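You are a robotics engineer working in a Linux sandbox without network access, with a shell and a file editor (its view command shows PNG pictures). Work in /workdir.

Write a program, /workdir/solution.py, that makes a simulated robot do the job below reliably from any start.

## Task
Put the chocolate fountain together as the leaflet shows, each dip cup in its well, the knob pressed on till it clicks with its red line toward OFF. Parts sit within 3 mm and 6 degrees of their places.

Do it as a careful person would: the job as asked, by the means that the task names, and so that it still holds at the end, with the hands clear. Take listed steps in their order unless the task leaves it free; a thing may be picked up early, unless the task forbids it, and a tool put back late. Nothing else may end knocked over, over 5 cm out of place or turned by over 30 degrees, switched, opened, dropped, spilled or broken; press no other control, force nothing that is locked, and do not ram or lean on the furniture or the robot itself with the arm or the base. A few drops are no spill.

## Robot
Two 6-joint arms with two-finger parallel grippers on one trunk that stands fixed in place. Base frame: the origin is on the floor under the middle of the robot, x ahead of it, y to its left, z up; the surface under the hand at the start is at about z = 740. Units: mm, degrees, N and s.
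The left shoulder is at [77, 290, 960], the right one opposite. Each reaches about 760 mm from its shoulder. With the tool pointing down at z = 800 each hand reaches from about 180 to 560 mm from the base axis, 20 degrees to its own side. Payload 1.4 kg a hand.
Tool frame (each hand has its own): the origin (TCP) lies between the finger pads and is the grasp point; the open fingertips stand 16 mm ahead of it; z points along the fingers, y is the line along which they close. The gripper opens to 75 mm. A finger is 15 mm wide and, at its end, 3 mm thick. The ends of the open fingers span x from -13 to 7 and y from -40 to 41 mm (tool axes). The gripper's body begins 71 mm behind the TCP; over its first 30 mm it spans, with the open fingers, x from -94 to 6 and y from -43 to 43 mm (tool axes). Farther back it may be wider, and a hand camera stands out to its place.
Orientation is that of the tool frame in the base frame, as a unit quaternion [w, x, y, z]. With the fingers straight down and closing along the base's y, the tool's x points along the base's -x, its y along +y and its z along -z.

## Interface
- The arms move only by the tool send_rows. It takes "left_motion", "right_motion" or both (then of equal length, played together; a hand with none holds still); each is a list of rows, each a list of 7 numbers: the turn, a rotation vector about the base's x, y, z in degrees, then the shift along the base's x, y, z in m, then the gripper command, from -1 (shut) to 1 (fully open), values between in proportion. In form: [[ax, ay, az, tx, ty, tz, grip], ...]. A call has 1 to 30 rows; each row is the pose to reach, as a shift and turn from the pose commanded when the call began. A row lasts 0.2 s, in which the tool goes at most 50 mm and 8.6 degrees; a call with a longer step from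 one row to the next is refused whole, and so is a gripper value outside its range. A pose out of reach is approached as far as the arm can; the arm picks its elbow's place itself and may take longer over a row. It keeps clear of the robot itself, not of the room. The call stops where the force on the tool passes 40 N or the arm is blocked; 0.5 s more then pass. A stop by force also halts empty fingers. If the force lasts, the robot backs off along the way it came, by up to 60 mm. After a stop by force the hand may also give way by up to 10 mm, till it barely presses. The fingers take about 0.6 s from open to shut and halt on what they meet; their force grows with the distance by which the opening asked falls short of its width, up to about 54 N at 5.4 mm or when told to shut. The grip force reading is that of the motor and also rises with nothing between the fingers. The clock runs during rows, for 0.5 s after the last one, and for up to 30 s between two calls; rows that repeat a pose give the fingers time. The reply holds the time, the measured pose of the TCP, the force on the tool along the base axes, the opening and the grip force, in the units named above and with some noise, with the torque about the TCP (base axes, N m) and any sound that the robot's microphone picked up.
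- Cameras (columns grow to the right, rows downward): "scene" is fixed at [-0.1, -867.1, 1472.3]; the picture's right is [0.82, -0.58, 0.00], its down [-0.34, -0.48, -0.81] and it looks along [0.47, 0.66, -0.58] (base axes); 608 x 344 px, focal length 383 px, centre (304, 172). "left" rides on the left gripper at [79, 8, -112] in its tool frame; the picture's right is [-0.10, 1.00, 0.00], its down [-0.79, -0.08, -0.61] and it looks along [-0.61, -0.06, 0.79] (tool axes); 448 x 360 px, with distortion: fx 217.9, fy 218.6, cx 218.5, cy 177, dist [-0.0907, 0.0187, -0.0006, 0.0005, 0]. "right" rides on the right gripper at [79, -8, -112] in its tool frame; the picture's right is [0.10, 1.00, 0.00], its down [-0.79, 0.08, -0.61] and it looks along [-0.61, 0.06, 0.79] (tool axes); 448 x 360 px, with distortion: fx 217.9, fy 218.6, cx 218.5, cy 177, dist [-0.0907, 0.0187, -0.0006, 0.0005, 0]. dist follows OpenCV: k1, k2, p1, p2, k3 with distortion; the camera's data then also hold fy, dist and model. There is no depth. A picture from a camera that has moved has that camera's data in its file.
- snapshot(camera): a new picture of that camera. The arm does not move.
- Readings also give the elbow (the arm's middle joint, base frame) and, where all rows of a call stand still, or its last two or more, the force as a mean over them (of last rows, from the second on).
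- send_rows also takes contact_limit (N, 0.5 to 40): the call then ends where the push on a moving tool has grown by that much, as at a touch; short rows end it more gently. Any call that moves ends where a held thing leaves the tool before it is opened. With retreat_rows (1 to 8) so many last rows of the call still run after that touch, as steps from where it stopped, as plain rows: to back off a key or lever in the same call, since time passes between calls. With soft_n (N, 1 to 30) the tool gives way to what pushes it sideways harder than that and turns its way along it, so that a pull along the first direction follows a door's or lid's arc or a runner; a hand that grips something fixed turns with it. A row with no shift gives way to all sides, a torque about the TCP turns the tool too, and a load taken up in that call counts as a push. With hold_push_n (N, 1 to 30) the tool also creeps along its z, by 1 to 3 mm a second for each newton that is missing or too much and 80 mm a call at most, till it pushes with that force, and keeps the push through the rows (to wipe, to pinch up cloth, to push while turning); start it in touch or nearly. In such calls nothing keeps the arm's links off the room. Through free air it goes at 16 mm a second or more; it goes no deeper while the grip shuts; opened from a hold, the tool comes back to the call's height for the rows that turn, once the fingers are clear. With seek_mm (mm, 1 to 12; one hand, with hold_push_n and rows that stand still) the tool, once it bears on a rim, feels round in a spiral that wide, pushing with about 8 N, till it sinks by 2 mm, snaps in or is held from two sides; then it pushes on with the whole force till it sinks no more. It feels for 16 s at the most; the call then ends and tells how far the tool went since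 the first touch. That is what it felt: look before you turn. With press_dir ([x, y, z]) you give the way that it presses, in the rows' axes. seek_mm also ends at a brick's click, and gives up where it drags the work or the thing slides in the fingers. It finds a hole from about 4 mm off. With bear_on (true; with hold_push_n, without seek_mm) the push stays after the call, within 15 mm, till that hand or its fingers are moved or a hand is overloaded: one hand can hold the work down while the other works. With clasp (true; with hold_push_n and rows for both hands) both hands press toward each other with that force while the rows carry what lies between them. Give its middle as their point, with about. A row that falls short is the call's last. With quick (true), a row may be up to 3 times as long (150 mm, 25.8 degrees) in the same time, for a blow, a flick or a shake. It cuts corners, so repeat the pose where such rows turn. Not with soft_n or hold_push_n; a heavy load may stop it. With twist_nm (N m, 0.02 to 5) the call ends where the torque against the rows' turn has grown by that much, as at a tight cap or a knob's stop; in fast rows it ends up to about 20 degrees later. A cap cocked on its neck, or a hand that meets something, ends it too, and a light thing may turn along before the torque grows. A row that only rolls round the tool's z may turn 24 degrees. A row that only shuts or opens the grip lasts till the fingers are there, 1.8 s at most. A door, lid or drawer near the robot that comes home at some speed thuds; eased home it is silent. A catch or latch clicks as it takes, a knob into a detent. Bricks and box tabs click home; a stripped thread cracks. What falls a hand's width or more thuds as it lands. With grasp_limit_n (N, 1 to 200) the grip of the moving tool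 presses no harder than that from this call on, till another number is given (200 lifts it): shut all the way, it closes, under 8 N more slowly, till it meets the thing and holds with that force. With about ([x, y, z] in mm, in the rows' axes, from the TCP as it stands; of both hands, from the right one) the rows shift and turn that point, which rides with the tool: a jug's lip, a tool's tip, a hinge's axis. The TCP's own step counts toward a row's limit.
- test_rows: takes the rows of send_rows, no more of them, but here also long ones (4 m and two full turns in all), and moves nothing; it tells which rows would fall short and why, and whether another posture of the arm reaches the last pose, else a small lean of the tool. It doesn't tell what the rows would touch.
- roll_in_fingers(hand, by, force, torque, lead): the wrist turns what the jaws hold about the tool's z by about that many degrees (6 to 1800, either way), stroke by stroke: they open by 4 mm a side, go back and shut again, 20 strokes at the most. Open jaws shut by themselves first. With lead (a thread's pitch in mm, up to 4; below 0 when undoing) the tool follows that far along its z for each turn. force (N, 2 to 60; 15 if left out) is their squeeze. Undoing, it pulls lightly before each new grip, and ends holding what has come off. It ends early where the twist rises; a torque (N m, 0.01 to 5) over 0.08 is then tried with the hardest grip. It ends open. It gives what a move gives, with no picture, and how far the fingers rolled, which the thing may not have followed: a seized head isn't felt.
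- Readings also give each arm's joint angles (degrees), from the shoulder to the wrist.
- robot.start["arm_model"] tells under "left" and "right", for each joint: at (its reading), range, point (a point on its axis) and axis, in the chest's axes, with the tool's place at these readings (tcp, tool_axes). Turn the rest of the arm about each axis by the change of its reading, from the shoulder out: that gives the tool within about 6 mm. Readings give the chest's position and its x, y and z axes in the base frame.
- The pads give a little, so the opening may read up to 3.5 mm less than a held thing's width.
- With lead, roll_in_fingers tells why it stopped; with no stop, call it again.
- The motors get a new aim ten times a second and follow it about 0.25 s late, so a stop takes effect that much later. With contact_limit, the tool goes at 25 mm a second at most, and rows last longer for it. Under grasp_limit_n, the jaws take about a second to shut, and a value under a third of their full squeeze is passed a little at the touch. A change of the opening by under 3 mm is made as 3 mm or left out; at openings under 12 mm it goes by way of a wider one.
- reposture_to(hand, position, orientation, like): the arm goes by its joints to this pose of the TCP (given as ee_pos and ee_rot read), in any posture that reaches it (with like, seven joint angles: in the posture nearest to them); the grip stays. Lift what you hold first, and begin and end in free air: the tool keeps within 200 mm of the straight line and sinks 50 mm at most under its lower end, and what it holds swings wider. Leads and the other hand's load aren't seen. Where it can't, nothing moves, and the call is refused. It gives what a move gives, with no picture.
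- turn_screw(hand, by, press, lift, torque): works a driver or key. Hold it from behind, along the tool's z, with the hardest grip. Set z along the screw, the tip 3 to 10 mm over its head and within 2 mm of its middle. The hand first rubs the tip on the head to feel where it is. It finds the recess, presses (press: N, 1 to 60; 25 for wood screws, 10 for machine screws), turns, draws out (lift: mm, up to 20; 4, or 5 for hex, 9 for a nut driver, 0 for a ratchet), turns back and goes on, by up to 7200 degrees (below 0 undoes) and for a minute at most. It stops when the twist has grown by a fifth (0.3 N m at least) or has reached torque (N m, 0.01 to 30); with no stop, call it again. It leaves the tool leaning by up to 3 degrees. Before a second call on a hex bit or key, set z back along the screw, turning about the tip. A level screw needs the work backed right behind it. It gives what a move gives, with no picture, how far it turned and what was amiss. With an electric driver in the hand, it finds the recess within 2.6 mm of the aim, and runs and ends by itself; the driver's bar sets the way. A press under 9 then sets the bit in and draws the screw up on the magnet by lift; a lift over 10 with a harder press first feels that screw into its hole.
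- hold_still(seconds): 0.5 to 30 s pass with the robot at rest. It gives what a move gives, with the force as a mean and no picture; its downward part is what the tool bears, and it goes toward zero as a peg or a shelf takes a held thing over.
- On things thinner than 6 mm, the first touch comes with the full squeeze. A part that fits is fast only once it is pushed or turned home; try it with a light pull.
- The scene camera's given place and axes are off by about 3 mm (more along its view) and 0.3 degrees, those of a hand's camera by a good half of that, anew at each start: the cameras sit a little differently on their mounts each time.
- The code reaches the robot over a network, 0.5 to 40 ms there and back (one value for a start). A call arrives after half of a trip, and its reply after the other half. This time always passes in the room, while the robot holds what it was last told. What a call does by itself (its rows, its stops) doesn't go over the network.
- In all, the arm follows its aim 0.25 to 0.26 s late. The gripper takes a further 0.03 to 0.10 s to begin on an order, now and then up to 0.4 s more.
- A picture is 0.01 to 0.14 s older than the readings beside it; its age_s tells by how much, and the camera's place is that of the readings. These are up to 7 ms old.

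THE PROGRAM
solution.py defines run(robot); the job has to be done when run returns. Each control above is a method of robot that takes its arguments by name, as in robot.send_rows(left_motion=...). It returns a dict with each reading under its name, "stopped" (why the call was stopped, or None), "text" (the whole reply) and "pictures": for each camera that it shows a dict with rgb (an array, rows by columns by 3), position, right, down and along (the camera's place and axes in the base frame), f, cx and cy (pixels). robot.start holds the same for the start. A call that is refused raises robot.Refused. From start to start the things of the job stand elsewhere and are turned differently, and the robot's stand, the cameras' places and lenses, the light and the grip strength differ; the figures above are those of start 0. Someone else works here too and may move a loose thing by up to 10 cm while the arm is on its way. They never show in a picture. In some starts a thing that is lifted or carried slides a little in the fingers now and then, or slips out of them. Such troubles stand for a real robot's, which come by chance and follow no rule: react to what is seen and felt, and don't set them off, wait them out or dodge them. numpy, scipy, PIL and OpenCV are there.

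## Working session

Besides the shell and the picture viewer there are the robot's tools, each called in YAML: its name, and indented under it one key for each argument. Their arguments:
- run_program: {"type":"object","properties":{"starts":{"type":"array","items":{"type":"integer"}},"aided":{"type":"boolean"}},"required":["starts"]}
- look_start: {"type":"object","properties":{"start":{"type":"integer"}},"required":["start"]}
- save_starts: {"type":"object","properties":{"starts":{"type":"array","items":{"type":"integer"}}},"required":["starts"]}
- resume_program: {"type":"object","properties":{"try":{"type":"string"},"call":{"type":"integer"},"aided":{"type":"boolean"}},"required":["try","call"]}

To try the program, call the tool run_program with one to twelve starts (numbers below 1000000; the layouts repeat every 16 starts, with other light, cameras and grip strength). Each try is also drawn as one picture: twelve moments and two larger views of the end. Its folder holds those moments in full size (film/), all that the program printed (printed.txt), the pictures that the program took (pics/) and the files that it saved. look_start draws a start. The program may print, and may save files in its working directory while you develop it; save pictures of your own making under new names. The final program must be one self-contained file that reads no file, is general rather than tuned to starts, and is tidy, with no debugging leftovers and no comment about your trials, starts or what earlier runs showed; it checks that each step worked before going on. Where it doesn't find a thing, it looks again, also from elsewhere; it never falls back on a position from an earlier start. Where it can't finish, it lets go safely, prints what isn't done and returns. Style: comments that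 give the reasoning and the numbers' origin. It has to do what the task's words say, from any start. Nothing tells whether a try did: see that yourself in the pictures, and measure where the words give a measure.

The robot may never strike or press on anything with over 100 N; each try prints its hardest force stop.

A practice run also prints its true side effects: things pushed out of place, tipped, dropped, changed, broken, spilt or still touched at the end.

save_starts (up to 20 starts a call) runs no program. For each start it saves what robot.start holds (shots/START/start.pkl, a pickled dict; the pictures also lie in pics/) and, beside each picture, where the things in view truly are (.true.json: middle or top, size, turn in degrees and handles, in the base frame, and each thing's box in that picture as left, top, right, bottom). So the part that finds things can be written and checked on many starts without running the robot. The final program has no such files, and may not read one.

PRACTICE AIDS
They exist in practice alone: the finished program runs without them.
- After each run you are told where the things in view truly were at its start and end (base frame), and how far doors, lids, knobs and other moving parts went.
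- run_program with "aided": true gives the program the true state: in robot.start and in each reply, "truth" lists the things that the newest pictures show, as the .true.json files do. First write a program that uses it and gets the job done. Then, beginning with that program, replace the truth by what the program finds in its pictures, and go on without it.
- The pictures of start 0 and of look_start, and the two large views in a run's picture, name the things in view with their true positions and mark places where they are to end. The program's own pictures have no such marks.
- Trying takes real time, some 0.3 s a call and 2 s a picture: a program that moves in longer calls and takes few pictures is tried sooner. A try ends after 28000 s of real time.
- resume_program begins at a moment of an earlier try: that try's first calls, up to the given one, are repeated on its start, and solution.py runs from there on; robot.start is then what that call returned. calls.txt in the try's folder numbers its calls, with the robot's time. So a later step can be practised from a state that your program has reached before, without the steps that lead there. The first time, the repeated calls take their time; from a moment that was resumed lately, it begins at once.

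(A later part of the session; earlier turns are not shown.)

```bash
cd /workdir && cat src/s2*; cat src/s6*
```

```text
# ------------------------------------------------------------------ shapes

class Lathe:
    """A solid of revolution about z.

    Its section is a run of (radius, height, shows) corners that goes up the
    inside and down the outside; a corner that shows is seen as a ring.
    """

    def __init__(self, corners, place=(0, 0, 0)):
        corners = np.array(corners, float)
        self.pose = Pose(place)
        self.corners, self.rings = corners[:, :2], corners[corners[:, 2] > 0, :2]
        self.start, self.end = self.corners[:-1], self.corners[1:].copy()
        self.end[self.end[:, 1] == self.start[:, 1], 1] -= 0.01  # a flat face is a very flat cone
        self.slope = (self.end[:, 0] - self.start[:, 0]) / (self.end[:, 1] - self.start[:, 1])
        self.low = np.minimum(self.start[:, 1], self.end[:, 1])
        self.high = np.maximum(self.start[:, 1], self.end[:, 1])
        self.bound = np.hypot(*self.corners.T).max()

    def edges(self, eye):
        """Points on the rings and on the outline seen from eye, and the step from each to the next."""
        lines = []
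        for radius, height in self.rings:
            angles = np.linspace(0, 2 * np.pi, int(np.clip(1.6 * radius, 16, 56)), endpoint=False)
            out = np.c_[np.cos(angles), np.sin(angles), 0 * angles] * radius
            lines.append((out + height * UP, np.cross(UP, out) * angles[1]))
        for start, end, slope in zip(self.start, self.end, self.slope):
            grazing = (start[0] + slope * (eye[2] - start[1])) / np.hypot(*eye[:2])
            if start[1] - end[1] > 4 and abs(grazing) < 0.95:
                for angle in np.arctan2(eye[1], eye[0]) + np.arccos(grazing) * np.array([1, -1]):
                    axes = np.array([[np.cos(angle), np.sin(angle), 0], UP])
                    lines.append(line_points(start @ axes, end @ axes, 3.0))
        return lines

    def hides(self, points, rays):
        """Whether the ray from each point meets the solid (a quadratic for each cone)."""
        radius = self.start[:, 0] + self.slope * (points[:, 2:] - self.start[:, 1])
        growth = self.slope * rays[:, 2:]
        a = (rays[:, :2]**2).sum(1, keepdims=True) - growth**2 + 1e-12
        b = (points[:, :2] * rays[:, :2]).sum(1, keepdims=True) - radius * growth
        square = b**2 - a * ((points[:, :2]**2).sum(1, keepdims=True) - radius**2)
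        way = (-b + np.sqrt(np.abs(square)) * np.array([1, -1])[:, None, None]) / a
        height = points[:, 2:] + way * rays[:, 2:]
        return ((square > 0) & (way > 2.0) & (height >= self.low) & (height <= self.high)).any((0, 2))

    def distance(self, points):
        """Each point's distance from the surface; below 0 within its outside."""
        offsets = np.c_[np.hypot(points[:, 0], points[:, 1]), points[:, 2]][:, None] - self.start
        sides = self.end - self.start
        shares = (offsets[..., 0] * sides[:, 0] + offsets[..., 1] * sides[:, 1]) / (sides**2).sum(1)
        gaps = np.hypot(*(offsets - shares.clip(0, 1)[..., None] * sides).T).min(0, initial=np.inf)
        within = ((points[:, 2:] > self.low) & (points[:, 2:] < self.high)
                  & (offsets[..., 0] < self.slope * offsets[..., 1])).any(1)
        return np.where(within, -gaps, gaps)


class Block:
    """A box that stands on the origin of its frame."""

    def __init__(self, size, pose=None):
        self.size = np.array(size, float)
        self.pose = (pose or Pose([0, 0, 0])) @ Pose(UP * self.size / 2)
        self.bound = np.linalg.norm(self.size) / 2

    def edges(self, eye):
        corners = np.array(list(itertools.product((-0.5, 0.5), repeat=3))) * self.size
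        return [line_points(a, b, 10.0) for a, b in itertools.combinations(corners, 2)
                if (a != b).sum() == 1 and np.linalg.norm(a - b) > 20]

    def hides(self, points, rays):
        ways = (self.size / 2 * np.array([1, -1])[:, None, None] - points) / (rays + 1e-12)
        return ways.max(0).min(1) > np.maximum(ways.min(0).max(1), 0.0) + 1.0

    def distance(self, points):
        beyond = np.abs(points) - self.size / 2
        return np.linalg.norm(beyond.clip(0), axis=1) + beyond.max(1).clip(None, 0)


class Balls:
    """Balls (x, y, z and radius) that are only to be kept clear of."""

    def __init__(self, balls):
        self.pose = Pose(balls[:, :3].mean(0))
        self.centres, self.radii = balls[:, :3] - self.pose.p, balls[:, 3]
        self.bound = (np.linalg.norm(self.centres, axis=1) + self.radii).max()

    def distance(self, points):
        return (cdist(points, self.centres) - self.radii).min(1)


def line_points(start, end, spacing):
    count = max(2, int(np.linalg.norm(end - start) / spacing))
    step = (end - start) / count
    return start + (np.arange(count)[:, None] + 0.5) * step, np.tile(step, (count, 1))


class Kind:
    """What a thing looks like, and how it is held: by this width, at this height, with the hand so tilted.

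    Tilts are the least, the best and the most. At about 25 degrees the camera has its best
    view of a held part and its seat; at 10 a push goes straight through the soft wrist.
    """

    def __init__(self, colour, solids, width=None, grip_height=None, tilts=(0, 25, 65)):
        self.colour, self.solids = colour, solids
        self.width, self.grip_height, self.tilts = width, grip_height, tilts
        points = np.vstack([solid.pose.to_world(line[0]) for solid in solids
                            for line in solid.edges(np.array([1e4, 0, 0]))])
        self.radius, self.height = np.hypot(*points[:, :2].T).max(), points[:, 2].max()


# The sizes (mm) were measured in close pictures from the hand cameras.
SPIGOT = 8.0                          # each part of the tower sinks this far over the one below
PLATE = (170.0, 320.0, 26.0)          # base frame of the fountain: x points away from the knob
HOUSING_X, HOUSING_TOP = 17.6, 74.0
SHAFT_X = -67.0
WELLS = {"teal cup": (40.0, 118.2), "pink cup": (-40.0, 118.2),    # the leaflet's FROM ABOVE
         "purple cup": (40.0, -118.2), "yellow cup": (-40.0, -118.2)}
LEAFLET_LEAN = 27.0
RED_LINE_Z = 17.6                     # over the knob's foot


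def tube(height, *below):
    """The tower's tube, with its spigot on top and these corners under its shoulder."""
    shoulder = height - SPIGOT
    return Lathe([(12.2, 0, 0), (12.2, height, 1), (16.4, height - 0.2, 1), (16.4, shoulder, 1),
                  (21, shoulder, 1), *below])


def tier(radius):
    return Kind("pale", [tube(32, (21, 10.7, 1), (radius, 1.6, 1), (radius, 0, 0))], 42, 21)


def cup(colour):
    section = [(0, 3, 0), (19.5, 3, 0), (22.8, 44.6, 0), (23.6, 45.6, 1), (24.9, 44.5, 0), (21.3, 0, 1)]
    return Kind(colour, [Lathe(section)], 48, 36)


KINDS = {
    "base": Kind("dark", [
        Block(PLATE),
        Lathe([(12, 50, 0), (12, HOUSING_TOP, 1), (16.6, HOUSING_TOP, 1), (16.6, 66, 1), (49.6, 66, 1),
               (56.5, 53.5, 1), (56.5, 36.6, 1), (56.5, 26, 0)], (HOUSING_X, 0, 0)),
        Lathe([(0, 36, 0), (3, 36, 0), (3, 26, 0)], (SHAFT_X, 0, 0)),
        *[Lathe([(22.4, PLATE[2], 1)], (x, y, 0)) for x, y in WELLS.values()]]),
    "leaflet": Kind("pale", [Block((1, 420, 297), Pose([0, 0, 0], turn([0, LEAFLET_LEAN, 0])))]),
    "holder": Kind("wood", [Block((80, 80, 8)), Block((44, 44, 52), Pose([0, 0, 8]))]),
    "knob": Kind("pale", [Lathe([(0, 17.4, 0), (9.6, 17.4, 1), (10.9, 15.2, 1), (11.4, 0, 1)])], 22, 13, (0, 10, 65)),
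    "basin": Kind("pale", [tube(58, (21, 2.6, 1)),
                           Lathe([(21, 2, 0), (54, 2, 0), (71.1, 33, 1), (75.5, 33, 1), (56, 0, 0)])],
                  42, 44),
    "long sleeve": Kind("dark", [tube(44, (21, 0, 1))], 42, 24),
    "short sleeve": Kind("pale", [tube(30, (21, 0, 1))], 42, 16),
    "large tier": tier(56), "medium tier": tier(46), "small tier": tier(36),
    "crown": Kind("dark", [Lathe([(6.5, 13, 0), (6.5, 16, 1), (18, 16, 1), (25, 26, 1), (27, 26, 1),
                                  (26.5, 15, 1), (21, 15, 0), (21, 0, 1)])], 54, 21),
    "auger": Kind("pale", [Lathe([(0, 233, 0), (5, 233, 1), (5, 0, 1)])], 10, 224, (60, 70, 90)),
    **{name: cup(name.split()[0]) for name in WELLS},
}


def finger_points(gap, side):
    """Points on one finger, a wedge, in the tool frame; its outline is from the other hand's camera."""
    points = []
    for z in (16, 8, 0, -10, -20, -30, -40, -51, -62):
        back, thickness = (np.interp(-z, (-16, 0, 40, 62), values) for values in ((-3, -13, -55, -94), (3, 6, 19, 27)))
        points += [(x, side * (gap / 2 + y), z) for x in np.linspace(7, back, int((39 - back) / 16))
                   for y in (0, thickness)]
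    return np.array(points)


# ---------------------------------------------------------------- planning

GRIP_POINT = np.array([3.0, 0.0, 10.0])  # a part's axis goes through here, near the fingers' ends
AMPLE = 25.0                             # mm of room that is enough
BARRED, HOPELESS = 1e3, 1e6              # costs of a pose that is just impossible, and far from possible
TILTS = np.arange(0, 91, 5)
HEADINGS = np.arange(0, 360, 10)
# Places in the tool frame that the camera sees well: ahead of the fingers, and beside them.
VIEW_SPOTS = np.array([(45, 0, 60), (45, 0, 110), (45, 0, 160), (20, 85, 50), (20, -85, 50), (10, 110, 100), (10, -110, 100)])
# The table; the kitchen counter that overhangs its far edge; the robot's platform, and the
# arms' feet and the pole on it (as test_rows tells them).
FURNITURE = [(block, block.pose) for block in (Block((1000, 2000, 40), Pose([650, 0, TABLE_Z - 40])),
                                               Block((600, 2000, 80), Pose([1060, 0, 1070])),
                                               Block((320, 980, 280), Pose([0, 0, 600])),
                                               Block((240, 720, 170), Pose([0, 0, 880])))]


# Where a part is taken or left: with the fingers so far open, and going so far straight up.
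Site = collections.namedtuple("Site", "kind place gap lift")


@functools.lru_cache(maxsize=None)
def hand_balls(gap):
    """Balls (x, y, z in the tool frame, and radius) that cover the hand and its camera."""
    fingers = np.vstack([finger_points(gap, 1), finger_points(gap, -1)])
    rail = [(x, y * max(31, gap / 2 + 13), z, 15) for x in np.linspace(-6, -81, 5)
            for y in np.linspace(-1, 1, 5) for z in (-75, -92)]
    motor = [(-44, 0, -120, 38), (-44, 0, -160, 42)]
    camera = [(15, 0, -130, 14), (40, 0, -128, 13), (62, 0, -125, 13), (86, 8, -121, 17), (86, -8, -121, 17)]
    return np.vstack([np.c_[fingers, np.zeros(len(fingers))], rail, motor, camera])


def load_balls(kind, pose):
    """Points on a carried part that has this pose in the tool frame."""
    lines = [solid.pose.to_world(line[0][::3]) for solid in kind.solids for line in solid.edges(np.array([1e4, 0, 0]))]
    points = pose.to_world(np.vstack(lines))
    return np.c_[points, np.full(len(points), 2.0)]


def grasp_pose(kind, place, heading, tilt):
    axes = tool_axes(heading, tilt)
    return Pose(place + kind.grip_height * UP - axes @ GRIP_POINT, axes)


def hover_pose(grasp):
    """Back from a grasp, where the fingers are clear of the part and the camera sees all of it."""
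    return grasp.shifted(-60 * grasp.R[:, 2] - 50 * grasp.R[2, 2] * UP)


def taking_gap(kind):
    return min(kind.width + 20, 75)


def leaving_gap(kind):
    return kind.width + 12


class Planner:
    """Chooses grasps and ways that are in reach and clear of what the world holds now."""

    def __init__(self, world, without=(), other_arm=None, other_postures=()):
        self.world = world
        self.solids = world.solids(without) + FURNITURE
        for q in (world.q[other_arm], *other_postures) if other_arm else ():
            # The robot itself stops an arm 40 to 60 mm short of the other.
            arm = Balls(self.arm_balls(other_arm, q, hand_balls(50)) + [0, 0, 0, 55])
            self.solids.append((arm, arm.pose))
        self.origins = np.array([pose.p for _, pose in self.solids])
        self.bounds = np.array([solid.bound for solid, _ in self.solids])

    def arm_balls(self, side, q, balls):
        """The hand's balls in the room, and some more for the forearm and wrist."""
        frames = self.world.link_frames(side, q)[0]
        links = np.vstack([np.linspace(frames[3].p, frames[4].p, 6), frames[5].p])
        return np.c_[np.vstack([frames[-1].to_world(balls[:, :3]), links]), np.r_[balls[:, 3], [45.0] * 7]]

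    def gaps(self, side, q, balls):
        """The arm's distance from each solid, up to AMPLE."""
        balls = self.arm_balls(side, q, balls)
        centres, radii = balls[:, :3], balls[:, 3]
        near = cdist(self.origins, centres) - self.bounds[:, None] - radii < AMPLE
        gaps = np.full(len(self.solids), AMPLE)
        for index in np.flatnonzero(near.any(1)):
            (solid, pose), some = self.solids[index], near[index]
            gaps[index] = (solid.distance(pose.to_local(centres[some])) - radii[some]).min(initial=AMPLE)
        return gaps

    def pose_cost(self, side, poses, balls):
        """Grows as the arm nears a joint's limit or a solid in any of these poses.

        It is over BARRED where the arm can't be, and still tells by how much, so that a search finds its way out.
        """
        chain, margin, gaps = self.world.chains[side], 99.0, AMPLE
        for pose in poses:
            if chain.margin(chain.solve(pose)) < -40:  # more than the arm's errors can make up for
                return HOPELESS
            q = self.world.joints_for(side, pose, rounds=2)
            margin = min(margin, chain.margin(q))
            if margin < -20:
                return HOPELESS
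            gaps = np.minimum(gaps, self.gaps(side, q, balls))
            lack = max(0.0, -margin) / 2 + max(0.0, -gaps.min())
            if lack > 12:
                return HOPELESS
        tight = np.maximum(0.0, 6 - np.r_[margin, gaps])
        return (max(0.0, 22 - margin)**2 / 45 + ((AMPLE - gaps)**2).sum() / AMPLE + 3 * tight @ tight
                + BARRED * (lack > 0) * (1 + lack))

    def grasp_cost(self, site, side, tilt, heading):
        """The cost of taking or leaving a part at this site."""
        swing = wrap(heading - bearing(site.place - self.world.chains[side].foot))
        least, best, most = site.kind.tilts
        if abs(swing) > 100 - 0.6 * tilt or not least <= tilt <= most:
            return HOPELESS
        grasp = grasp_pose(site.kind, site.place, heading, tilt)
        hover = hover_pose(grasp)
        poses = grasp, hover, grasp.shifted(site.lift * UP), grasp.shifted((hover.p - grasp.p) / 2)
        return self.pose_cost(side, poses, hand_balls(site.gap)) + ((tilt - best) / 15)**2 + abs(swing) / 30

    def grasp_costs(self, site):
        """The same by side, tilt and heading."""
        return np.array([[[self.grasp_cost(site, side, tilt, heading) for heading in HEADINGS]
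                          for tilt in TILTS] for side in SIDES])

    def polish(self, sites, side, angles, rigid):
        """The cost, tilt and two headings of the best way between two sites that is near these angles.

        If rigid, the headings keep their difference.
        """
        def cost(angles):
            return sum(self.grasp_cost(site, side, angles[0], heading) for site, heading in zip(sites, angles[1:]))

        ways = np.array([(1, 0, 0), (0, 2, 2)] if rigid else [(1, 0, 0), (0, 2, 0), (0, 0, 2)], float)
        fit = minimize(lambda steps: cost(angles + steps @ ways), np.zeros(len(ways)), method="Nelder-Mead",
                       options={"initial_simplex": 2 * np.eye(len(ways) + 1)[:, 1:], "maxfev": 70, "xatol": 0.1, "fatol": 0.1})
        return fit.fun, *(angles + fit.x @ ways)

    def viewpoints(self, side, target, balls):
        """Poses, the best first, from which the hand's camera has a near view of the target."""
        found = []
        for tilt, swing, spot in itertools.product(range(5, 81, 15), range(-75, 76, 15), VIEW_SPOTS):
            axes = tool_axes(bearing(target - self.world.chains[side].foot) + swing, tilt)
            pose = Pose(target - axes @ spot, axes)
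            cost = self.pose_cost(side, [pose], balls)
            if cost < BARRED:
                found.append((cost + np.linalg.norm(spot - self.world.mounts[side].p) / 20, pose))
        return sorted(found, key=lambda offer: offer[0])

    def sweep(self, side, start, goal):
        """Poses from start to goal in even steps of distance, heading and height from the arm's foot."""
        foot = self.world.chains[side].foot
        ends = np.array([(np.hypot(*(pose.p - foot)[:2]), bearing(pose.p - foot), pose.p[2]) for pose in (start, goal)])
        first, last = about_z(-ends[0, 1]) @ start.R, about_z(-ends[1, 1]) @ goal.R
        length = max(np.linalg.norm(goal.p - start.p) / 25, np.linalg.norm(start.twist_to(goal)[3:]) / 6)
        poses = []
        for share in np.linspace(0, 1, int(length) + 2)[1:]:
            radius, heading, height = ends[0] + share * (ends[1] - ends[0])
            poses.append(Pose(foot * [1, 1, 0] + about_z(heading) @ [radius, 0, height],
                              about_z(heading) @ turn(share * turn_vector(last @ first.T)) @ first))
        return poses

    def raised(self, side, pose, height, radius):
        """The pose taken up to this height and in to this radius, or as near to it as is in reach."""
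        chain = self.world.chains[side]
        offset = (pose.p - chain.foot) * [1, 1, 0]
        for change in (0, -10, -20, 20, -35, -50, 50, -75, -100, 100, -140, -180):
            out = unit(offset) * (min(np.linalg.norm(offset), radius) + change)
            via = Pose(chain.foot * [1, 1, 0] + out + max(height, pose.p[2]) * UP, pose.R)
            if chain.margin(self.world.joints_for(side, via)) > 2:
                return via
        return pose

    def route(self, side, goal, balls):
        """Legs (lists of joint angles) to the goal: up, across and down. None if no way is clear.

        The way across is over the height of all loose parts, as one may have been moved unseen.
        """
        start, chain = self.world.hand(side), self.world.chains[side]
        lowest = min((balls[:, :3] @ pose.R[2] - balls[:, 3]).min() for pose in (start, goal))
        floor = TABLE_Z + 75 - lowest if np.linalg.norm((goal.p - start.p)[:2]) > 60 else 0.0
        at_ends = np.minimum(*(self.gaps(side, self.world.joints_for(side, pose), balls) for pose in (start, goal)))
        wanted, best = np.minimum(at_ends - 3, 22.0), (None, -12.0)
        base = max(floor, min(start.p[2], goal.p[2]))
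        for rise, radius in itertools.product((0, 40, 90, 150, 220, 300), (999, 450, 340)):
            stops = [start, *(self.raised(side, pose, base + rise, radius) for pose in (start, goal)), goal]
            legs = [[self.world.joints_for(side, pose) for pose in self.sweep(side, a, b)]
                    for a, b in zip(stops, stops[1:]) if np.linalg.norm(a.twist_to(b)) > 0.5]
            if any(chain.margin(q) < -3 for leg in legs for q in leg):
                continue
            gaps = np.min([at_ends] + [self.gaps(side, q, balls) for leg in legs for q in leg], axis=0)
            if (gaps >= wanted).all():
                return legs
            if (gaps - wanted).min() > best[1] and (gaps > np.minimum(wanted, 5)).all():
                best = legs, (gaps - wanted).min()
        return best[0]


def pair_costs(take, leave):
    """For each turn of the part (in steps of HEADINGS), the cost of the best way to carry it over."""
    return np.array([(take + np.roll(leave, -step, axis=2)).min() for step in range(len(HEADINGS))])


def best_pair(take, leave, step):
    """The side of the best way with that turn, and its tilt and headings for taking and leaving."""
    total = take + np.roll(leave, -step, axis=2)
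    side, tilt, heading = np.unravel_index(total.argmin(), total.shape)
    return SIDES[side], np.array([TILTS[tilt], HEADINGS[heading], HEADINGS[heading] + HEADINGS[step]], float)
```

```bash
cd /workdir && cat src/s4*
```

```text
# --------------------------------------------------------------- estimator

class Thing:
    """A thing in the room. Its pose is `anchor`, nudged by its six numbers of the state.

    The anchor is given in its carrier's frame: the room (None), a hand's side or another thing.
    """

    def __init__(self, name, slot):
        self.name, self.kind, self.slot = name, KINDS[name], slot
        self.anchor = self.carrier = None
        self.mark = None  # of the knob: degrees from its own x to its red line


class Fit(dict):
    """For each side's picture and each thing in it: the length of its edges that fit, and of all (in 4 pixels)."""

    def length(self, which):
        return sum(total for pair, (_, total) in self.items() if which in pair)

    def share(self, which):
        """The share that fits, of a thing's edges or of those in a side's picture."""
        return sum(fitting for pair, (fitting, _) in self.items() if which in pair) / max(self.length(which), 1e-9)


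class World:
    """One Kalman filter over the arms' errors and the poses of all things.

    The hands are read up to a centimetre and some degrees from where they are,
    while the parts have about a millimetre of play. So each picture is matched
    edge by edge to the shapes above, which tells both where the things are and
    how the readings err.
    """

    FOOT_DOUBT = (7.0, 1.0)    # mm and degrees by which an arm's foot may differ from the model
    LINK_DOUBT = (2.0, 0.7)    # the same for each link
    JOINT_DOUBT = 3.0          # degrees by which a joint's zero may be off
    SAG_DOUBT = 2.0            # degrees a pitch joint gives under an arm reaching 500 mm
    MOUNT_DOUBT = (1.5, 0.25)  # the hand camera's mount
    REST_DOUBT = (0.7, 0.2)    # what the model leaves over; it changes with the posture
    EDGE_DOUBT = 1.0           # pixels, for an edge point with no other within 4 pixels
    JOINT_AXES = (2, 1, 1, 1, 2, 0)

    def __init__(self, chains, mounts, names):
        self.chains, self.mounts = chains, mounts
        self.q = dict.fromkeys(SIDES, np.zeros(6))  # the joint readings now, and at the last look
        self.looked = self.q.copy()
        doubts = []

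        def slot(values):
            doubts.extend(values)
            return np.arange(len(doubts) - len(values), len(doubts))

        link_doubts = np.tile(np.repeat(self.LINK_DOUBT, 3), (7, 1))
        link_doubts[0] = np.repeat(self.FOOT_DOUBT, 3)
        link_doubts[np.arange(1, 7), np.add(self.JOINT_AXES, 3)] = self.JOINT_DOUBT
        self.links = {side: np.array([slot(row) for row in link_doubts]) for side in SIDES}
        self.sag = {side: slot([self.SAG_DOUBT] * 3) for side in SIDES}
        self.mount = {side: slot(np.repeat(self.MOUNT_DOUBT, 3)) for side in SIDES}
        self.rest = {side: slot(np.repeat(self.REST_DOUBT, 3)) for side in SIDES}
        self.things = [Thing(name, slot(np.zeros(6))) for name in names]
        self.state, self.spread = np.zeros(len(doubts)), np.diag(np.square(doubts))

    def __getitem__(self, name):
        return next(thing for thing in self.things if thing.name == name)

    def known(self):
        return [thing for thing in self.things if thing.anchor is not None]

    def put(self, thing, anchor, doubt, carrier=None):
        """Start a thing's estimate afresh."""
        thing.anchor, thing.carrier = anchor, carrier
        self.state[thing.slot] = self.spread[thing.slot] = self.spread[:, thing.slot] = 0.0
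        self.loosen(thing.slot, doubt)

    def loosen(self, slot, doubt):
        """Add doubt: for each number of the slot, or along each row of a matrix."""
        ways = np.diag(doubt) if np.ndim(doubt) == 1 else doubt
        self.spread[np.ix_(slot, slot)] += ways.T @ ways

    def fading(self, side, q):
        """The share of the last look's leftover error that holds at these joint angles: it fades over some 20 degrees."""
        return np.exp(-np.linalg.norm(q - self.looked[side]) / 20.0)

    def note_look(self, side):
        slot, kept = self.rest[side], self.fading(side, self.q[side])
        self.state[slot] *= kept
        self.spread[slot] *= kept
        self.spread[:, slot] *= kept
        self.loosen(slot, np.repeat(self.REST_DOUBT, 3) * np.sqrt(1 - kept**2))
        self.looked[side] = self.q[side]

    # Each frame comes with its effect: the twist it makes for a change of the state.

    def nudge(self, pose, effect, slot, share=1.0):
        pose, effect = pose.nudged(share * self.state[slot]), effect.copy()
        effect[:, slot] += share * pose.leverage()
        return pose, effect

    def link_frames(self, side, q):
        """Where the links truly are at these readings, and the load on each pitch joint."""
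        chain = self.chains[side]
        slopes = np.radians(np.cumsum(q[1:4]) - [90.0, 90.0 + chain.STRAIGHT, 90.0])
        spans = np.cos(slopes) * [chain.UPPER, chain.FORE, chain.WRIST + 60.0]  # out to the hand's mass
        loads = np.cumsum(spans[::-1])[::-1] / 500.0
        errors = self.state[self.links[side]]
        errors[2:5, 4] += loads * self.state[self.sag[side]]
        return chain.frames(q, errors), loads

    def joints_for(self, side, pose, rounds=3):
        """The joint readings at which the hand truly has this pose."""
        chain = self.chains[side]
        q = chain.solve(pose)
        for _ in range(rounds):
            true = self.link_frames(side, q)[0][-1].nudged(self.fading(side, q) * self.state[self.rest[side]])
            q = chain.solve(pose @ true.inverse() @ chain.pose(q))
        return q

    def hand_frame(self, side, q=None):
        q = self.q[side] if q is None else q
        frames, loads = self.link_frames(side, q)
        effect = np.zeros((6, len(self.state)))
        for frame, slot in zip(frames, self.links[side]):
            effect[:, slot] = frame.leverage()
        effect[:, self.sag[side]] = effect[:, self.links[side][2:5, 4]] * loads
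        return self.nudge(frames[-1], effect, self.rest[side], self.fading(side, q))

    def camera_frame(self, side, q=None):
        hand, effect = self.hand_frame(side, q)
        return self.nudge(hand @ self.mounts[side], effect, self.mount[side])

    def frame(self, thing):
        if thing.carrier is None:
            return self.nudge(thing.anchor, np.zeros((6, len(self.state))), thing.slot)
        pose, effect = self.hand_frame(thing.carrier) if thing.carrier in SIDES else self.frame(thing.carrier)
        return self.nudge(pose @ thing.anchor, effect, thing.slot)

    def pose(self, thing):
        return self.frame(thing)[0]

    def hand(self, side):
        return self.hand_frame(side)[0]

    def camera(self, picture):
        return self.camera_frame(picture.side, picture.q)[0]

    def solids(self, without=()):
        """Every known thing's solids with their poses."""
        poses = [(thing, self.pose(thing)) for thing in self.known() if thing not in without]
        return [(solid, pose @ solid.pose) for thing, pose in poses for solid in thing.kind.solids]

    def hidden(self, points, eye, solids):
        rays, hidden = unit(eye - points), np.zeros(len(points), bool)
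        for solid, pose in solids:
            hidden |= solid.hides(pose.to_local(points), rays @ pose.R)
        return hidden

    def visible_edges(self, picture, things):
        """For each thing, the edge points that the picture should show and their steps, in its frame."""
        camera, solids, edges = self.camera(picture), self.solids(), {}
        for thing in things:
            if thing.name == "leaflet":  # its print has too many false edges; it is only kept clear of
                continue
            pose = self.pose(thing)
            lines = [(solid.pose.to_world(points), steps @ solid.pose.R.T) for solid in thing.kind.solids
                     for points, steps in solid.edges((pose @ solid.pose).to_local(camera.p))]
            points, steps = (np.vstack(part) for part in zip(*lines))
            keep = picture.shows(picture.project(camera, pose.to_world(points)))
            keep[keep] = ~self.hidden(pose.to_world(points[keep]), camera.p, solids)
            if keep.sum() >= 8:
                edges[thing] = points[keep], steps[keep]
        return edges

    def drawn(self, picture, thing, points, steps):
        """Where a thing's edge points lie in the picture, their normals, and how much edge each stands for."""
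        camera, pose = self.camera(picture), self.pose(thing)
        pixels = picture.project(camera, pose.to_world(points))
        strides = picture.project(camera, pose.to_world(points + steps)) - pixels
        return pixels, unit(strides[:, ::-1] * [-1, 1]), np.minimum(np.linalg.norm(strides, axis=1) / 4.0, 1.0)

    def pixel_rows(self, picture, thing, points, normals):
        """How far each of the thing's points moves along its normal in the picture, per unit of the state."""
        (camera, camera_effect), (pose, effect) = self.camera_frame(picture.side, picture.q), self.frame(thing)
        points = pose.to_world(points)
        moves = picture.project(camera, points + 0.01 * np.eye(3)[:, None]) - picture.project(camera, points)
        gradient = (moves * normals).sum(-1).T / 0.01
        return np.c_[gradient, np.radians(np.cross(points, gradient))] @ (effect - camera_effect)

    def weigh_in(self, prior, rows, misses, weights, tolerance):
        """Set the state from the prior and these measurements, with outliers weighed down.

        Returns the spread that goes with it.
        """
        misses, trust = misses + rows @ (self.state - prior), weights
        for softness in (4.0, 2.0, 1.0, 1.0):
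            trust = weights / (1 + ((misses - rows @ (self.state - prior)) / (softness * tolerance))**2)
            spread = np.linalg.solve(np.eye(len(prior)) + self.spread @ (rows.T * trust) @ rows, self.spread)
            self.state = prior + spread @ rows.T @ (trust * misses)
        return (spread + spread.T) / 2

    def match(self, pictures, things, rough=False, start=None):
        """Fit the state to the edges of these things, in one picture or one from each hand.

        A rough fit goes by their outlines against the table alone, and reaches three times as far.
        With a start, a state that is known to be near, only the edges next to that are taken.
        """
        self.q.update({picture.side: picture.q for picture in pictures})
        for side in SIDES:
            self.note_look(side)
        prior, spread, fit = self.state.copy(), self.spread, Fit()
        self.state = prior if start is None else start
        edges = [(picture, *seen) for picture in pictures for seen in self.visible_edges(picture, things).items()]
        scale, most = 3.0 if rough else 1.0, 7.0 if start is None else 3.0
        for least in (3.0, 2.0, 1.5, 1.5) if edges else ():
            found = []
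            for picture, thing, (points, steps) in edges:
                pixels, normals, lengths = self.drawn(picture, thing, points, steps)
                rows = self.pixel_rows(picture, thing, points, normals)
                reach = np.clip(2.5 * np.sqrt(np.abs(((rows @ spread) * rows).sum(1))), least * scale, most * scale)
                misses, clear = (picture.find_outline(thing.kind.colour, pixels, normals, reach) if rough
                                 else picture.find_edges(pixels, normals, reach))
                fit[picture.side, thing] = lengths @ ((np.abs(misses) < scale) * np.minimum(2.5 * clear, 1)), lengths.sum()
                found.append((rows, misses, clear * lengths / (scale * self.EDGE_DOUBT)**2))
            spread = self.weigh_in(prior, *(np.concatenate(part) for part in zip(*found)), 0.6 * scale)
        self.spread = spread
        return fit

    def search(self, pictures, things, slot, ways):
        """The state, changed in this slot by up to about twice these ways, that best lays the edges along the pictures' grain.

        Random changes are tried, and then more like the best of them, on an ever less blurred grain.
        """
        state, pixels = self.state, []
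        for picture in pictures:
            edges, drawings = self.visible_edges(picture, things), []
            for way in (*ways, np.zeros(6)):
                self.state = state.copy()
                self.state[slot] += way
                drawings.append([np.concatenate(part) for part in
                                 zip(*(self.drawn(picture, thing, *edges[thing]) for thing in edges))])
            if edges:
                at, normals, lengths = drawings.pop()
                doubled = (normals @ [1, 1j])**2 * lengths
                pixels.append((picture, at, np.array([drawing[0] - at for drawing in drawings]), np.c_[doubled.real, doubled.imag]))
        rng, best = np.random.default_rng(0), np.vstack([np.eye(len(ways)), -np.eye(len(ways))]) * np.sqrt(len(ways))
        for blur in (4.0, 4.0, 3.0, 2.0, 1.5, 1.0, 1.0):
            tries = rng.multivariate_normal(best.mean(0), np.cov(best.T) + 0.003 * np.eye(len(ways)), 500)
            scores = -0.1 * (tries**2).sum(1)
            for picture, at, moves, wanted in pixels:
                grain = cv2.GaussianBlur(picture.grain, (0, 0), blur) * np.sqrt(blur)
                scores += (lookup(grain, at + np.tensordot(tries, moves, 1)) * wanted).sum((1, 2))
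            best = tries[np.argsort(-scores)[:40]]
        self.state, state = state, state.copy()
        state[slot] += best[0] @ ways
        return state

    def track(self, pictures, suspects):
        """Match all things, and where that goes badly, see whether something has jumped.

        The suspects are sides, whose arms may err more than was thought, and things that may
        have shifted, each with the ways in which it can. A jump has to fit clearly better.
        """
        self.q.update({picture.side: picture.q for picture in pictures})
        for side in SIDES:
            self.note_look(side)
        prior = self.state.copy(), self.spread.copy()
        fit = self.match(pictures, self.known())
        for suspect, ways in suspects:
            if fit.length(suspect) < 6 or fit.share(suspect) > 0.75:
                continue
            slot = self.rest[suspect] if suspect in SIDES else suspect.slot
            shown = [picture for picture in pictures if picture.side == suspect or suspect not in SIDES]
            start = self.search(shown, [thing for thing in self.known() if suspect in (thing, thing.carrier, *SIDES)], slot, ways)
            kept, (self.state, self.spread) = (self.state, self.spread), (array.copy() for array in prior)
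            self.loosen(slot, ways)
            loosened = self.state.copy(), self.spread.copy()
            other = self.match(pictures, self.known(), start=start)
            print("  jump?", getattr(suspect, "name", suspect), "%.2f -> %.2f of %.0f" % (fit.share(suspect), other.share(suspect), fit.length(suspect)), (self.state - kept[0])[slot])  #dbg
            if other.share(suspect) > max(0.5, fit.share(suspect) + 0.08 + 1.5 / fit.length(suspect)):
                print("  JUMP")  #dbg
                fit, prior = other, loosened
            else:
                self.state, self.spread = kept
        return fit

    def refit(self, pictures, thing, anchors, doubt):
        """Start a thing afresh from each anchor and keep the best fit. Returns the share of edges that fit."""
        before, fits = (self.state, self.spread), []
        for anchor in anchors:
            self.state, self.spread = (array.copy() for array in before)
            self.put(thing, anchor, doubt, thing.carrier)
            fits.append((self.match(pictures, [thing]).share(thing), anchor, self.state, self.spread))
        share, thing.anchor, self.state, self.spread = max(fits, key=lambda fit: fit[0])
        return share

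    def local(self, thing):
        """The thing's pose in its carrier's frame."""
        return thing.anchor.nudged(self.state[thing.slot])

    def grip_doubt(self, part):
        """The ways in which a held part can slide between the pads or swing about their line, each by about 1 mm."""
        x, y, z = self.local(part).R  # the tool's axes in the part's frame
        # The knob is too small for its lean to be seen well, and the auger's foot is far from the fingers.
        turns = np.array([y, np.cross(y, UP) / 3]) / (30.0 if part.kind.radius > 15 else 200.0)
        return np.block([[np.array([x, y / 4, z]), np.zeros((3, 3))],
                         [np.cross(part.kind.grip_height * UP, turns), np.degrees(turns)]])
```

```bash
cd /workdir && cat dev/rp.py dev/q2.py dev/o.sh; awk '/^auger/{f=1} f' runs/020_start3/out.txt | cut -c1-230 | head -60
```

```text
from lib import *
import io,contextlib
from PIL import Image
_TN=TN
class Run:
    def __init__(s,name):
        s.dir=f'/workdir/runs/{name}';s.L=pickle.load(open(s.dir+'/calls.pkl','rb'))
        F=[f for f in sorted(glob.glob(s.dir+'/pics/*.png'),key=lambda f:int(f.split('/')[-1].split('_')[0])) if not f.split('/')[-1].startswith('000')]
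        s.F=dict(zip([i for i,c in enumerate(s.L) if c[0]=='snapshot'],F));s.start=s.L[0][2];s.i=0
        s.mounts={sd:Pose(*p) for sd,p in s.start['mounts'].items()} if 'mounts' in s.start else {sd:read_pose(s.start,sd).inverse()@camera_pose(s.start['pictures'][sd]) for sd in SIDES}
    def data(s,i):
        sd=s.L[i][1]['camera'];d=dict(s.L[i][2]['pictures'][sd]);d['rgb']=np.array(Image.open(s.F[i]).convert('RGB'));return sd,d
    def last(s,i):
        while s.L[i][0]=='snapshot':i-=1
        return s.L[i][2]
    def picture(s,i):
        sd,d=s.data(i);p=Picture(d,sd,CH[sd].solve(camera_pose(d)@s.mounts[sd].inverse()),s.last(i)[sd+'_finger_gap'],s.mounts[sd]);p.call=i;return p
    def truth(s,i): return s.L[i][2].get('truth') or []
    def survey(s): return [s.picture(i) for i in sorted(s.F)[:12]]
    def truths(s,upto=19): return truths([{'truth':c[2].get('truth')} for c in s.L[:upto]])
    def replay(s,cb=None,upto=1e9):
        w=World(CH,s.mounts,("base","holder","leaflet")+STEPS);by={int(t.slot[0]):t for t in w.things}
        def pic(i):
            p=s.picture(i);o=opposite(p.side);p.blank_hand(w.hand(o).inverse()@w.camera(p),s.last(i)[o+'_finger_gap']);return p
        def dec(a):
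            if isinstance(a,list):return [dec(x) for x in a]
            if isinstance(a,tuple) and a and isinstance(a[0],str):
                return by[a[1]] if a[0]=='T' else pic(a[1]) if a[0]=='P' else tuple(dec(a[1])) if a[0]=='U' else Pose(a[1],a[2])
            return a
        for n,i,a,k in pickle.load(open(s.dir+'/events.pkl','rb')):
            if i>upto:break
            if n=='state':w.state,w.spread,w.q,w.looked=a[0].copy(),a[1].astype(float),dict(a[2]),dict(a[3]);continue
            if n=='q':w.q=dict(a);continue
            a=dec(a)
            with contextlib.redirect_stdout(io.StringIO()):r=getattr(w,n)(*a,**{x:dec(y) for x,y in k.items()})
            for p in a[0] if n=='track' and cb else ():cb(w,p,r)
        return w
def tiles(name,calls,out='../v/a.png',cols=3,sc=2,scale=.6,crop=None):
    R=Run(name);o=[]
    def cb(w,p,r):
        if p.call in calls:
            im=draw(w,p,sc);o.append(im if crop is None else im[crop[1]*sc:crop[3]*sc,crop[0]*sc:crop[2]*sc])
    R.replay(cb,max(calls));mont(o,out,cols,scale,sorted(calls))
if __name__=='__main__':
    tiles(sys.argv[1],[int(a) for a in sys.argv[2:]])
from rp import *
R=Run(sys.argv[1]);calls=[int(a) for a in sys.argv[3:]];nm=sys.argv[2];o=[]
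def cb(w,p,r):
    if p.call in calls and (p.call not in [x[0] for x in o] or True):
        t=w[nm];c=p.project(w.camera(p),w.pose(t).to_world(UP*t.kind.height/2));h=int(__import__("os").environ.get("H",28));sc=256//h;c=np.array([447,359])-c
        x0,y0=int(np.clip(c[0]-h,0,448-2*h)),int(np.clip(c[1]-h,0,360-2*h))
        im=draw(w,p,sc)[y0*sc:(y0+2*h)*sc,x0*sc:(x0+2*h)*sc];o[:]=[x for x in o if x[0]!=p.call]+[(p.call,im)]
R.replay(cb,max(calls));mont([x[1] for x in o],'../v/a.png',3,.8,[x[0] for x in o])
#!/bin/bash
# short view of a run's log
grep -v -E "^  (sightings|line|local|settle|direct|mark|gap|jump)" /workdir/runs/$1/out.txt | sed -E 's/nudge \[[^]]*\] //; s/rest \[[^]]*\] //; s/ +/ /g' | cut -c1-${2:-170}
auger 503.0
  direct 19.6 take [1000000.        2.4] leave [15.9 15.2]
  plan 19.6 right [89.6  1.8 39.6] None
  #407 r n2 base -1.00 rest [-0.5 -0.7 -0.5] | auger 0.56 nudge [-0.4  0.3  0.   0.1 -0.2] seat [ 148.7 -348.   -56. ] lean 0.2 | err [ 1.4 -0.2  0.5] tilt 0 
  settle 1 [ 0.6 -1.2  1.6] [-0.2  0.4  0.4]
  #409 r n2 base -1.00 rest [-0.4 -0.1 -0.2] | auger 0.49 nudge [-0.3  0.3  0.   0.  -0.3] seat [ 148.8 -348.1  -56. ] lean 0.3 | err [ 1.4 -0.2  0.5] tilt 0 
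  settle 2 [-0.1  0.4  0.2] [ 0.1  0.2 -0.1]
  gap 10.6 54.2
  local [ 0.1  0.1 -0.1] [-1. -0. -0.]
  #414 r n2 base -1.00 rest [ 0.4  0.4 -0.1] | auger 0.84 nudge [-0.5 -0.5 -0.1  1.1 -4. ] seat [ 143.  -348.8    6.2] lean 3.4 | err [-8.8 -0.1 -0.5] tilt 1 
  #416 r n1 base -1.00 rest [ 0.  0. -0.] | auger 0.66 nudge [-0.5 -0.7 -0.3  1.2 -4.6] seat [ -0.4  -0.5 225.2] lean 0.4 | err [-9.1 -5.5 -0.3] tilt 4 
  watch 13.343719679813034 [ 516.6  158.6 1081.7] [ 0.6 -0.1 -0.8]
  #418 l n6 base -1.00 rest [ 0.6  0.6 -0. ] | auger 0.35 nudge [ 0.1 -0.4 -0.7  1.3 -4.8] seat [  1.2   1.8 224.7] lean 0.9 | err [-8.1 -3.9 -0.8] tilt 4 
  #420 l n6 base -1.00 rest [ 1.   0.6 -0. ] | auger 0.37 nudge [ 0.1 -0.4 -0.6  1.2 -4.7] seat [  0.2   0.3 211.7] lean 0.8 | err [-7.6 -5.1  0.2] tilt 6 
  #422 l n6 base -1.00 rest [ 1.   0.6 -0. ] | auger 0.32 nudge [ 0.1 -0.5 -0.5  1.2 -4.7] seat [ -0.6   0.8 217.3] lean 0.1 | err [-8.6 -4.3 -0.2] tilt 5 
  #424 l n6 base -1.00 rest [ 0.9  0.5 -0.1] | auger 0.32 nudge [ 0.1 -0.4 -0.5  1.2 -4.6] seat [  0.3  -1.5 199.5] lean 0.4 | err [-7.1 -6.4 -1. ] tilt 5 
  down 200.0 [  0.2  -1.5 199.5] [1.9, 2.2, 4.3]
  #426 l n6 base -1.00 rest [ 0.8  0.5 -0.1] | auger 0.30 nudge [ 0.1 -0.4 -0.5  1.2 -4.6] seat [ -0.7  -1.5 176.3] lean 0.5 | err [-8.1 -5.2 -0.2] tilt 5 
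  down 177.0 [ -0.7  -1.4 176.3] [1.7, 2.1, 1.3]
  #428 l n6 base -1.00 rest [1.3 0.3 0. ] | auger 0.34 nudge [ 0.  -0.5 -0.5  1.2 -4.6] seat [ -0.5  -2.6 142.7] lean 0.3 | err [-7.3 -6.5 -0.8] tilt 5 
  down 142.0 [ -0.6  -2.6 142.7] [3.3, 3.2, 1.6]
  #430 l n7 base -1.00 rest [1.3 0.1 0.1] | auger 0.31 nudge [-0.  -0.5 -0.5  1.2 -4.6] seat [-0.6 -1.9 92.5] lean 0.2 | err [-8.7 -5.  -1. ] tilt 5 [('short sleeve', 0.33), ('small tier', 0.39)]
  down 92.0 [-0.7 -1.9 92.5] [0.2, -0.1, 0.3]
  #432 l n6 base -1.00 rest [1.3 0.  0.1] | auger 0.23 nudge [-0.  -0.5 -0.5  1.2 -4.7] seat [-1.1 -2.  40.2] lean 0.1 | err [-8.2 -6.1 -1.3] tilt 5 [('medium tier', 0.14), ('short sleeve', 0.22), ('small tier', 0.35)]
  down 40 [-1.2 -2.  40.2] [0.7, 0.1, 1.3]
  #434 l n6 base -1.00 rest [ 1.3 -0.   0.2] | auger 0.19 nudge [-0.  -0.5 -0.5  1.2 -4.7] seat [ 7.9  7.  11. ] lean 2.5 | err [-3.1 -1.8 -2.6] tilt 5 [('medium tier', 0.19), ('short sleeve', 0.22), ('small tier', 0.39)]
  down -8 [ 8.2  6.6 11. ] [-1.5, -1.1, 2.2]
  #436 l n6 base -1.00 rest [1.2 0.  0.1] | auger 0.32 nudge [-0.  -0.5 -0.4  1.2 -4.7] seat [  1.1  -1.8 216.6] lean 0.2 | err [-7.1 -5.9 -0.9] tilt 5 
  #438 l n6 base -1.00 rest [1.1 0.  0.1] | auger 0.37 nudge [-0.  -0.5 -0.4  1.2 -4.7] seat [ -0.6  -1.6 217.7] lean 0.3 | err [-7.5 -5.3 -0.8] tilt 5 
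  #440 l n6 base -1.00 rest [1.1 0.  0.1] | auger 0.40 nudge [ 0.  -0.5 -0.3  1.2 -4.7] seat [  0.4  -0.  216.8] lean 0.1 | err [-7.8 -5.5  0.3] tilt 5 
  #442 l n6 base -1.00 rest [1.  0.1 0.1] | auger 0.29 nudge [ 0.  -0.5 -0.3  1.2 -4.7] seat [  0.4  -0.2 198.5] lean 0.3 | err [-7.3 -5.2  1. ] tilt 6 
  down 200.0 [  0.4  -0.2 198.5] [11.2, 9.0, 7.2]
  #444 l n6 base -1.00 rest [1.  0.1 0.1] | auger 0.30 nudge [ 0.  -0.5 -0.3  1.2 -4.7] seat [ -0.4  -0.7 174.6] lean 0.4 | err [-7.9 -5.4  0.1] tilt 6 
  down 177.0 [ -0.5  -0.7 174.6] [9.5, 7.2, 5.7]
  #446 l n6 base -1.00 rest [ 1.1 -0.   0.1] | auger 0.23 nudge [ 0.  -0.5 -0.3  1.2 -4.7] seat [  0.3   0.1 141. ] lean 0.3 | err [-7.5 -4.8 -0.5] tilt 6 
  down 142.0 [  0.3   0.  141. ] [2.9, 1.7, 1.1]
  #448 l n6 base -1.00 rest [ 1.1 -0.2  0. ] | auger 0.23 nudge [ 0.  -0.5 -0.3  1.2 -4.7] seat [ 0.2 -0.3 93.7] lean 0.1 | err [-7.9 -5.4 -0.8] tilt 5 [('medium tier', 0.25), ('short sleeve', 0.22), ('small tier', 0.44)]
  down 92.0 [ 0.2 -0.3 93.7] [2.2, 2.0, 1.4]
  #450 l n6 base -1.00 rest [ 1.  -0.2  0. ] | auger 0.25 nudge [ 0.  -0.5 -0.3  1.2 -4.7] seat [-0.5 -0.5 40.2] lean 0.1 | err [-7.6 -5.7 -1.3] tilt 5 [('medium tier', 0.24), ('short sleeve', 0.44), ('small tier', 0.35)]
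  down 40 [-0.5 -0.5 40.2] [0.5, 0.3, 0.5]
  #452 l n6 base -1.00 rest [ 1.  -0.2  0.1] | auger 0.16 nudge [ 0.  -0.5 -0.3  1.2 -4.7] seat [10.   8.8 11.6] lean 3.0 | err [-1.7 -0.5 -3.1] tilt 6 [('medium tier', 0.21), ('short sleeve', 0.22), ('small tier', 0.34)]
  down -8 [10.4  8.3 11.6] [-2.1, -1.3, 3.6]
  #454 l n6 base -1.00 rest [ 1.5 -0.9 -0.2] | auger 0.37 nudge [-0.  -0.5 -0.3  1.2 -4.7] seat [  0.4  -1.9 216.7] lean 0.2 | err [-7.5 -6.2 -0.8] tilt 5 
  #456 l n6 base -1.00 rest [ 1.6 -1.1 -0.4] | auger 0.34 nudge [ 0.  -0.5 -0.3  1.2 -4.8] seat [  0.1  -0.2 198.4] lean 0.3 | err [-8.6 -5.4 -0.1] tilt 5 
  down 200.0 [  0.1  -0.2 198.4] [7.5, 5.0, 5.6]
  #458 l n6 base -1.00 rest [ 1.7 -1.2 -0.5] | auger 0.35 nudge [-0.  -0.5 -0.3  1.2 -4.7] seat [  0.   -0.1 175.5] lean 0.2 | err [-8.8 -5.4  0. ] tilt 5 
  down 177.0 [  0.   -0.1 175.5] [2.8, 1.7, 1.3]
  #460 l n6 base -1.00 rest [ 1.9 -1.3 -0.6] | auger 0.33 nudge [ 0.  -0.5 -0.2  1.2 -4.8] seat [  0.3   0.8 144.4] lean 0.2 | err [-9.1 -4.8 -0.1] tilt 5 [('small tier', 0.44)]
  down 142.0 [  0.3   0.8 144.4] [1.7, 1.7, 0.9]
  #462 l n6 base -1.00 rest [ 1.9 -1.5 -0.7] | auger 0.30 nudge [-0.  -0.5 -0.2  1.2 -4.8] seat [-0.6 -0.6 95.3] lean 0.2 | err [-9.  -6.3 -0.2] tilt 5 [('small tier', 0.36)]
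  down 92.0 [-0.7 -0.6 95.3] [2.4, 2.2, 0.1]
  #464 l n6 base -1.00 rest [ 1.9 -1.5 -0.7] | auger 0.35 nudge [-0.  -0.5 -0.2  1.2 -4.8] seat [-0.9  0.3 40.7] lean 0.3 | err [-8.4 -4.6 -0.8] tilt 5 [('medium tier', 0.23), ('short sleeve', 0.22), ('small tier', 0.37)]
  down 40 [-0.9  0.3 40.7] [-6.0, -5.0, 0.4]
  #466 l n6 base -1.00 rest [ 1.7 -1.5 -0.7] | auger 0.20 nudge [-0.  -0.5 -0.2  1.2 -4.8] seat [5.5 5.2 8. ] lean 2.2 | err [-5.  -3.  -2.6] tilt 5 [('medium tier', 0.18), ('short sleeve', 0.22), ('small tier', 0.41)]
  down -8 [5.7 5.  8. ] [-6.8, -5.4, 2.0]
  #468 l n6 base -1.00 rest [ 2.1 -2.  -0.9] | auger 0.39 nudge [-0.  -0.5 -0.1  1.2 -4.8] seat [  0.4  -0.8 217.2] lean 0.2 | err [-8.7 -6.7 -0.3] tilt 5 
  #470 l n6 base -1.00 rest [ 2.2 -2.2 -1.1] | auger 0.36 nudge [-0.  -0.5 -0.2  1.2 -4.8] seat [  1.2  -0.6 217.4] lean 0.2 | err [-9.1 -6.7 -0.1] tilt 5 
  #472 l n6 base -1.00 rest [ 2.3 -2.4 -1.2] | auger 0.42 nudge [-0.  -0.5 -0.1  1.2 -4.8] seat [  0.7  -0.3 217.5] lean 0.2 | err [-9.6 -6.4  0. ] tilt 5 
  #474 l n6 base -1.00 rest [ 2.3 -2.4 -1.3] | auger 0.39 nudge [-0.  -0.5 -0.1  1.2 -4.8] seat [  0.3   1.5 198.5] lean 0.2 | err [-9.3 -5.7  0. ] tilt 5 
  down 200.0 [  0.3   1.5 198.5] [3.4, 1.5, 1.0]
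```

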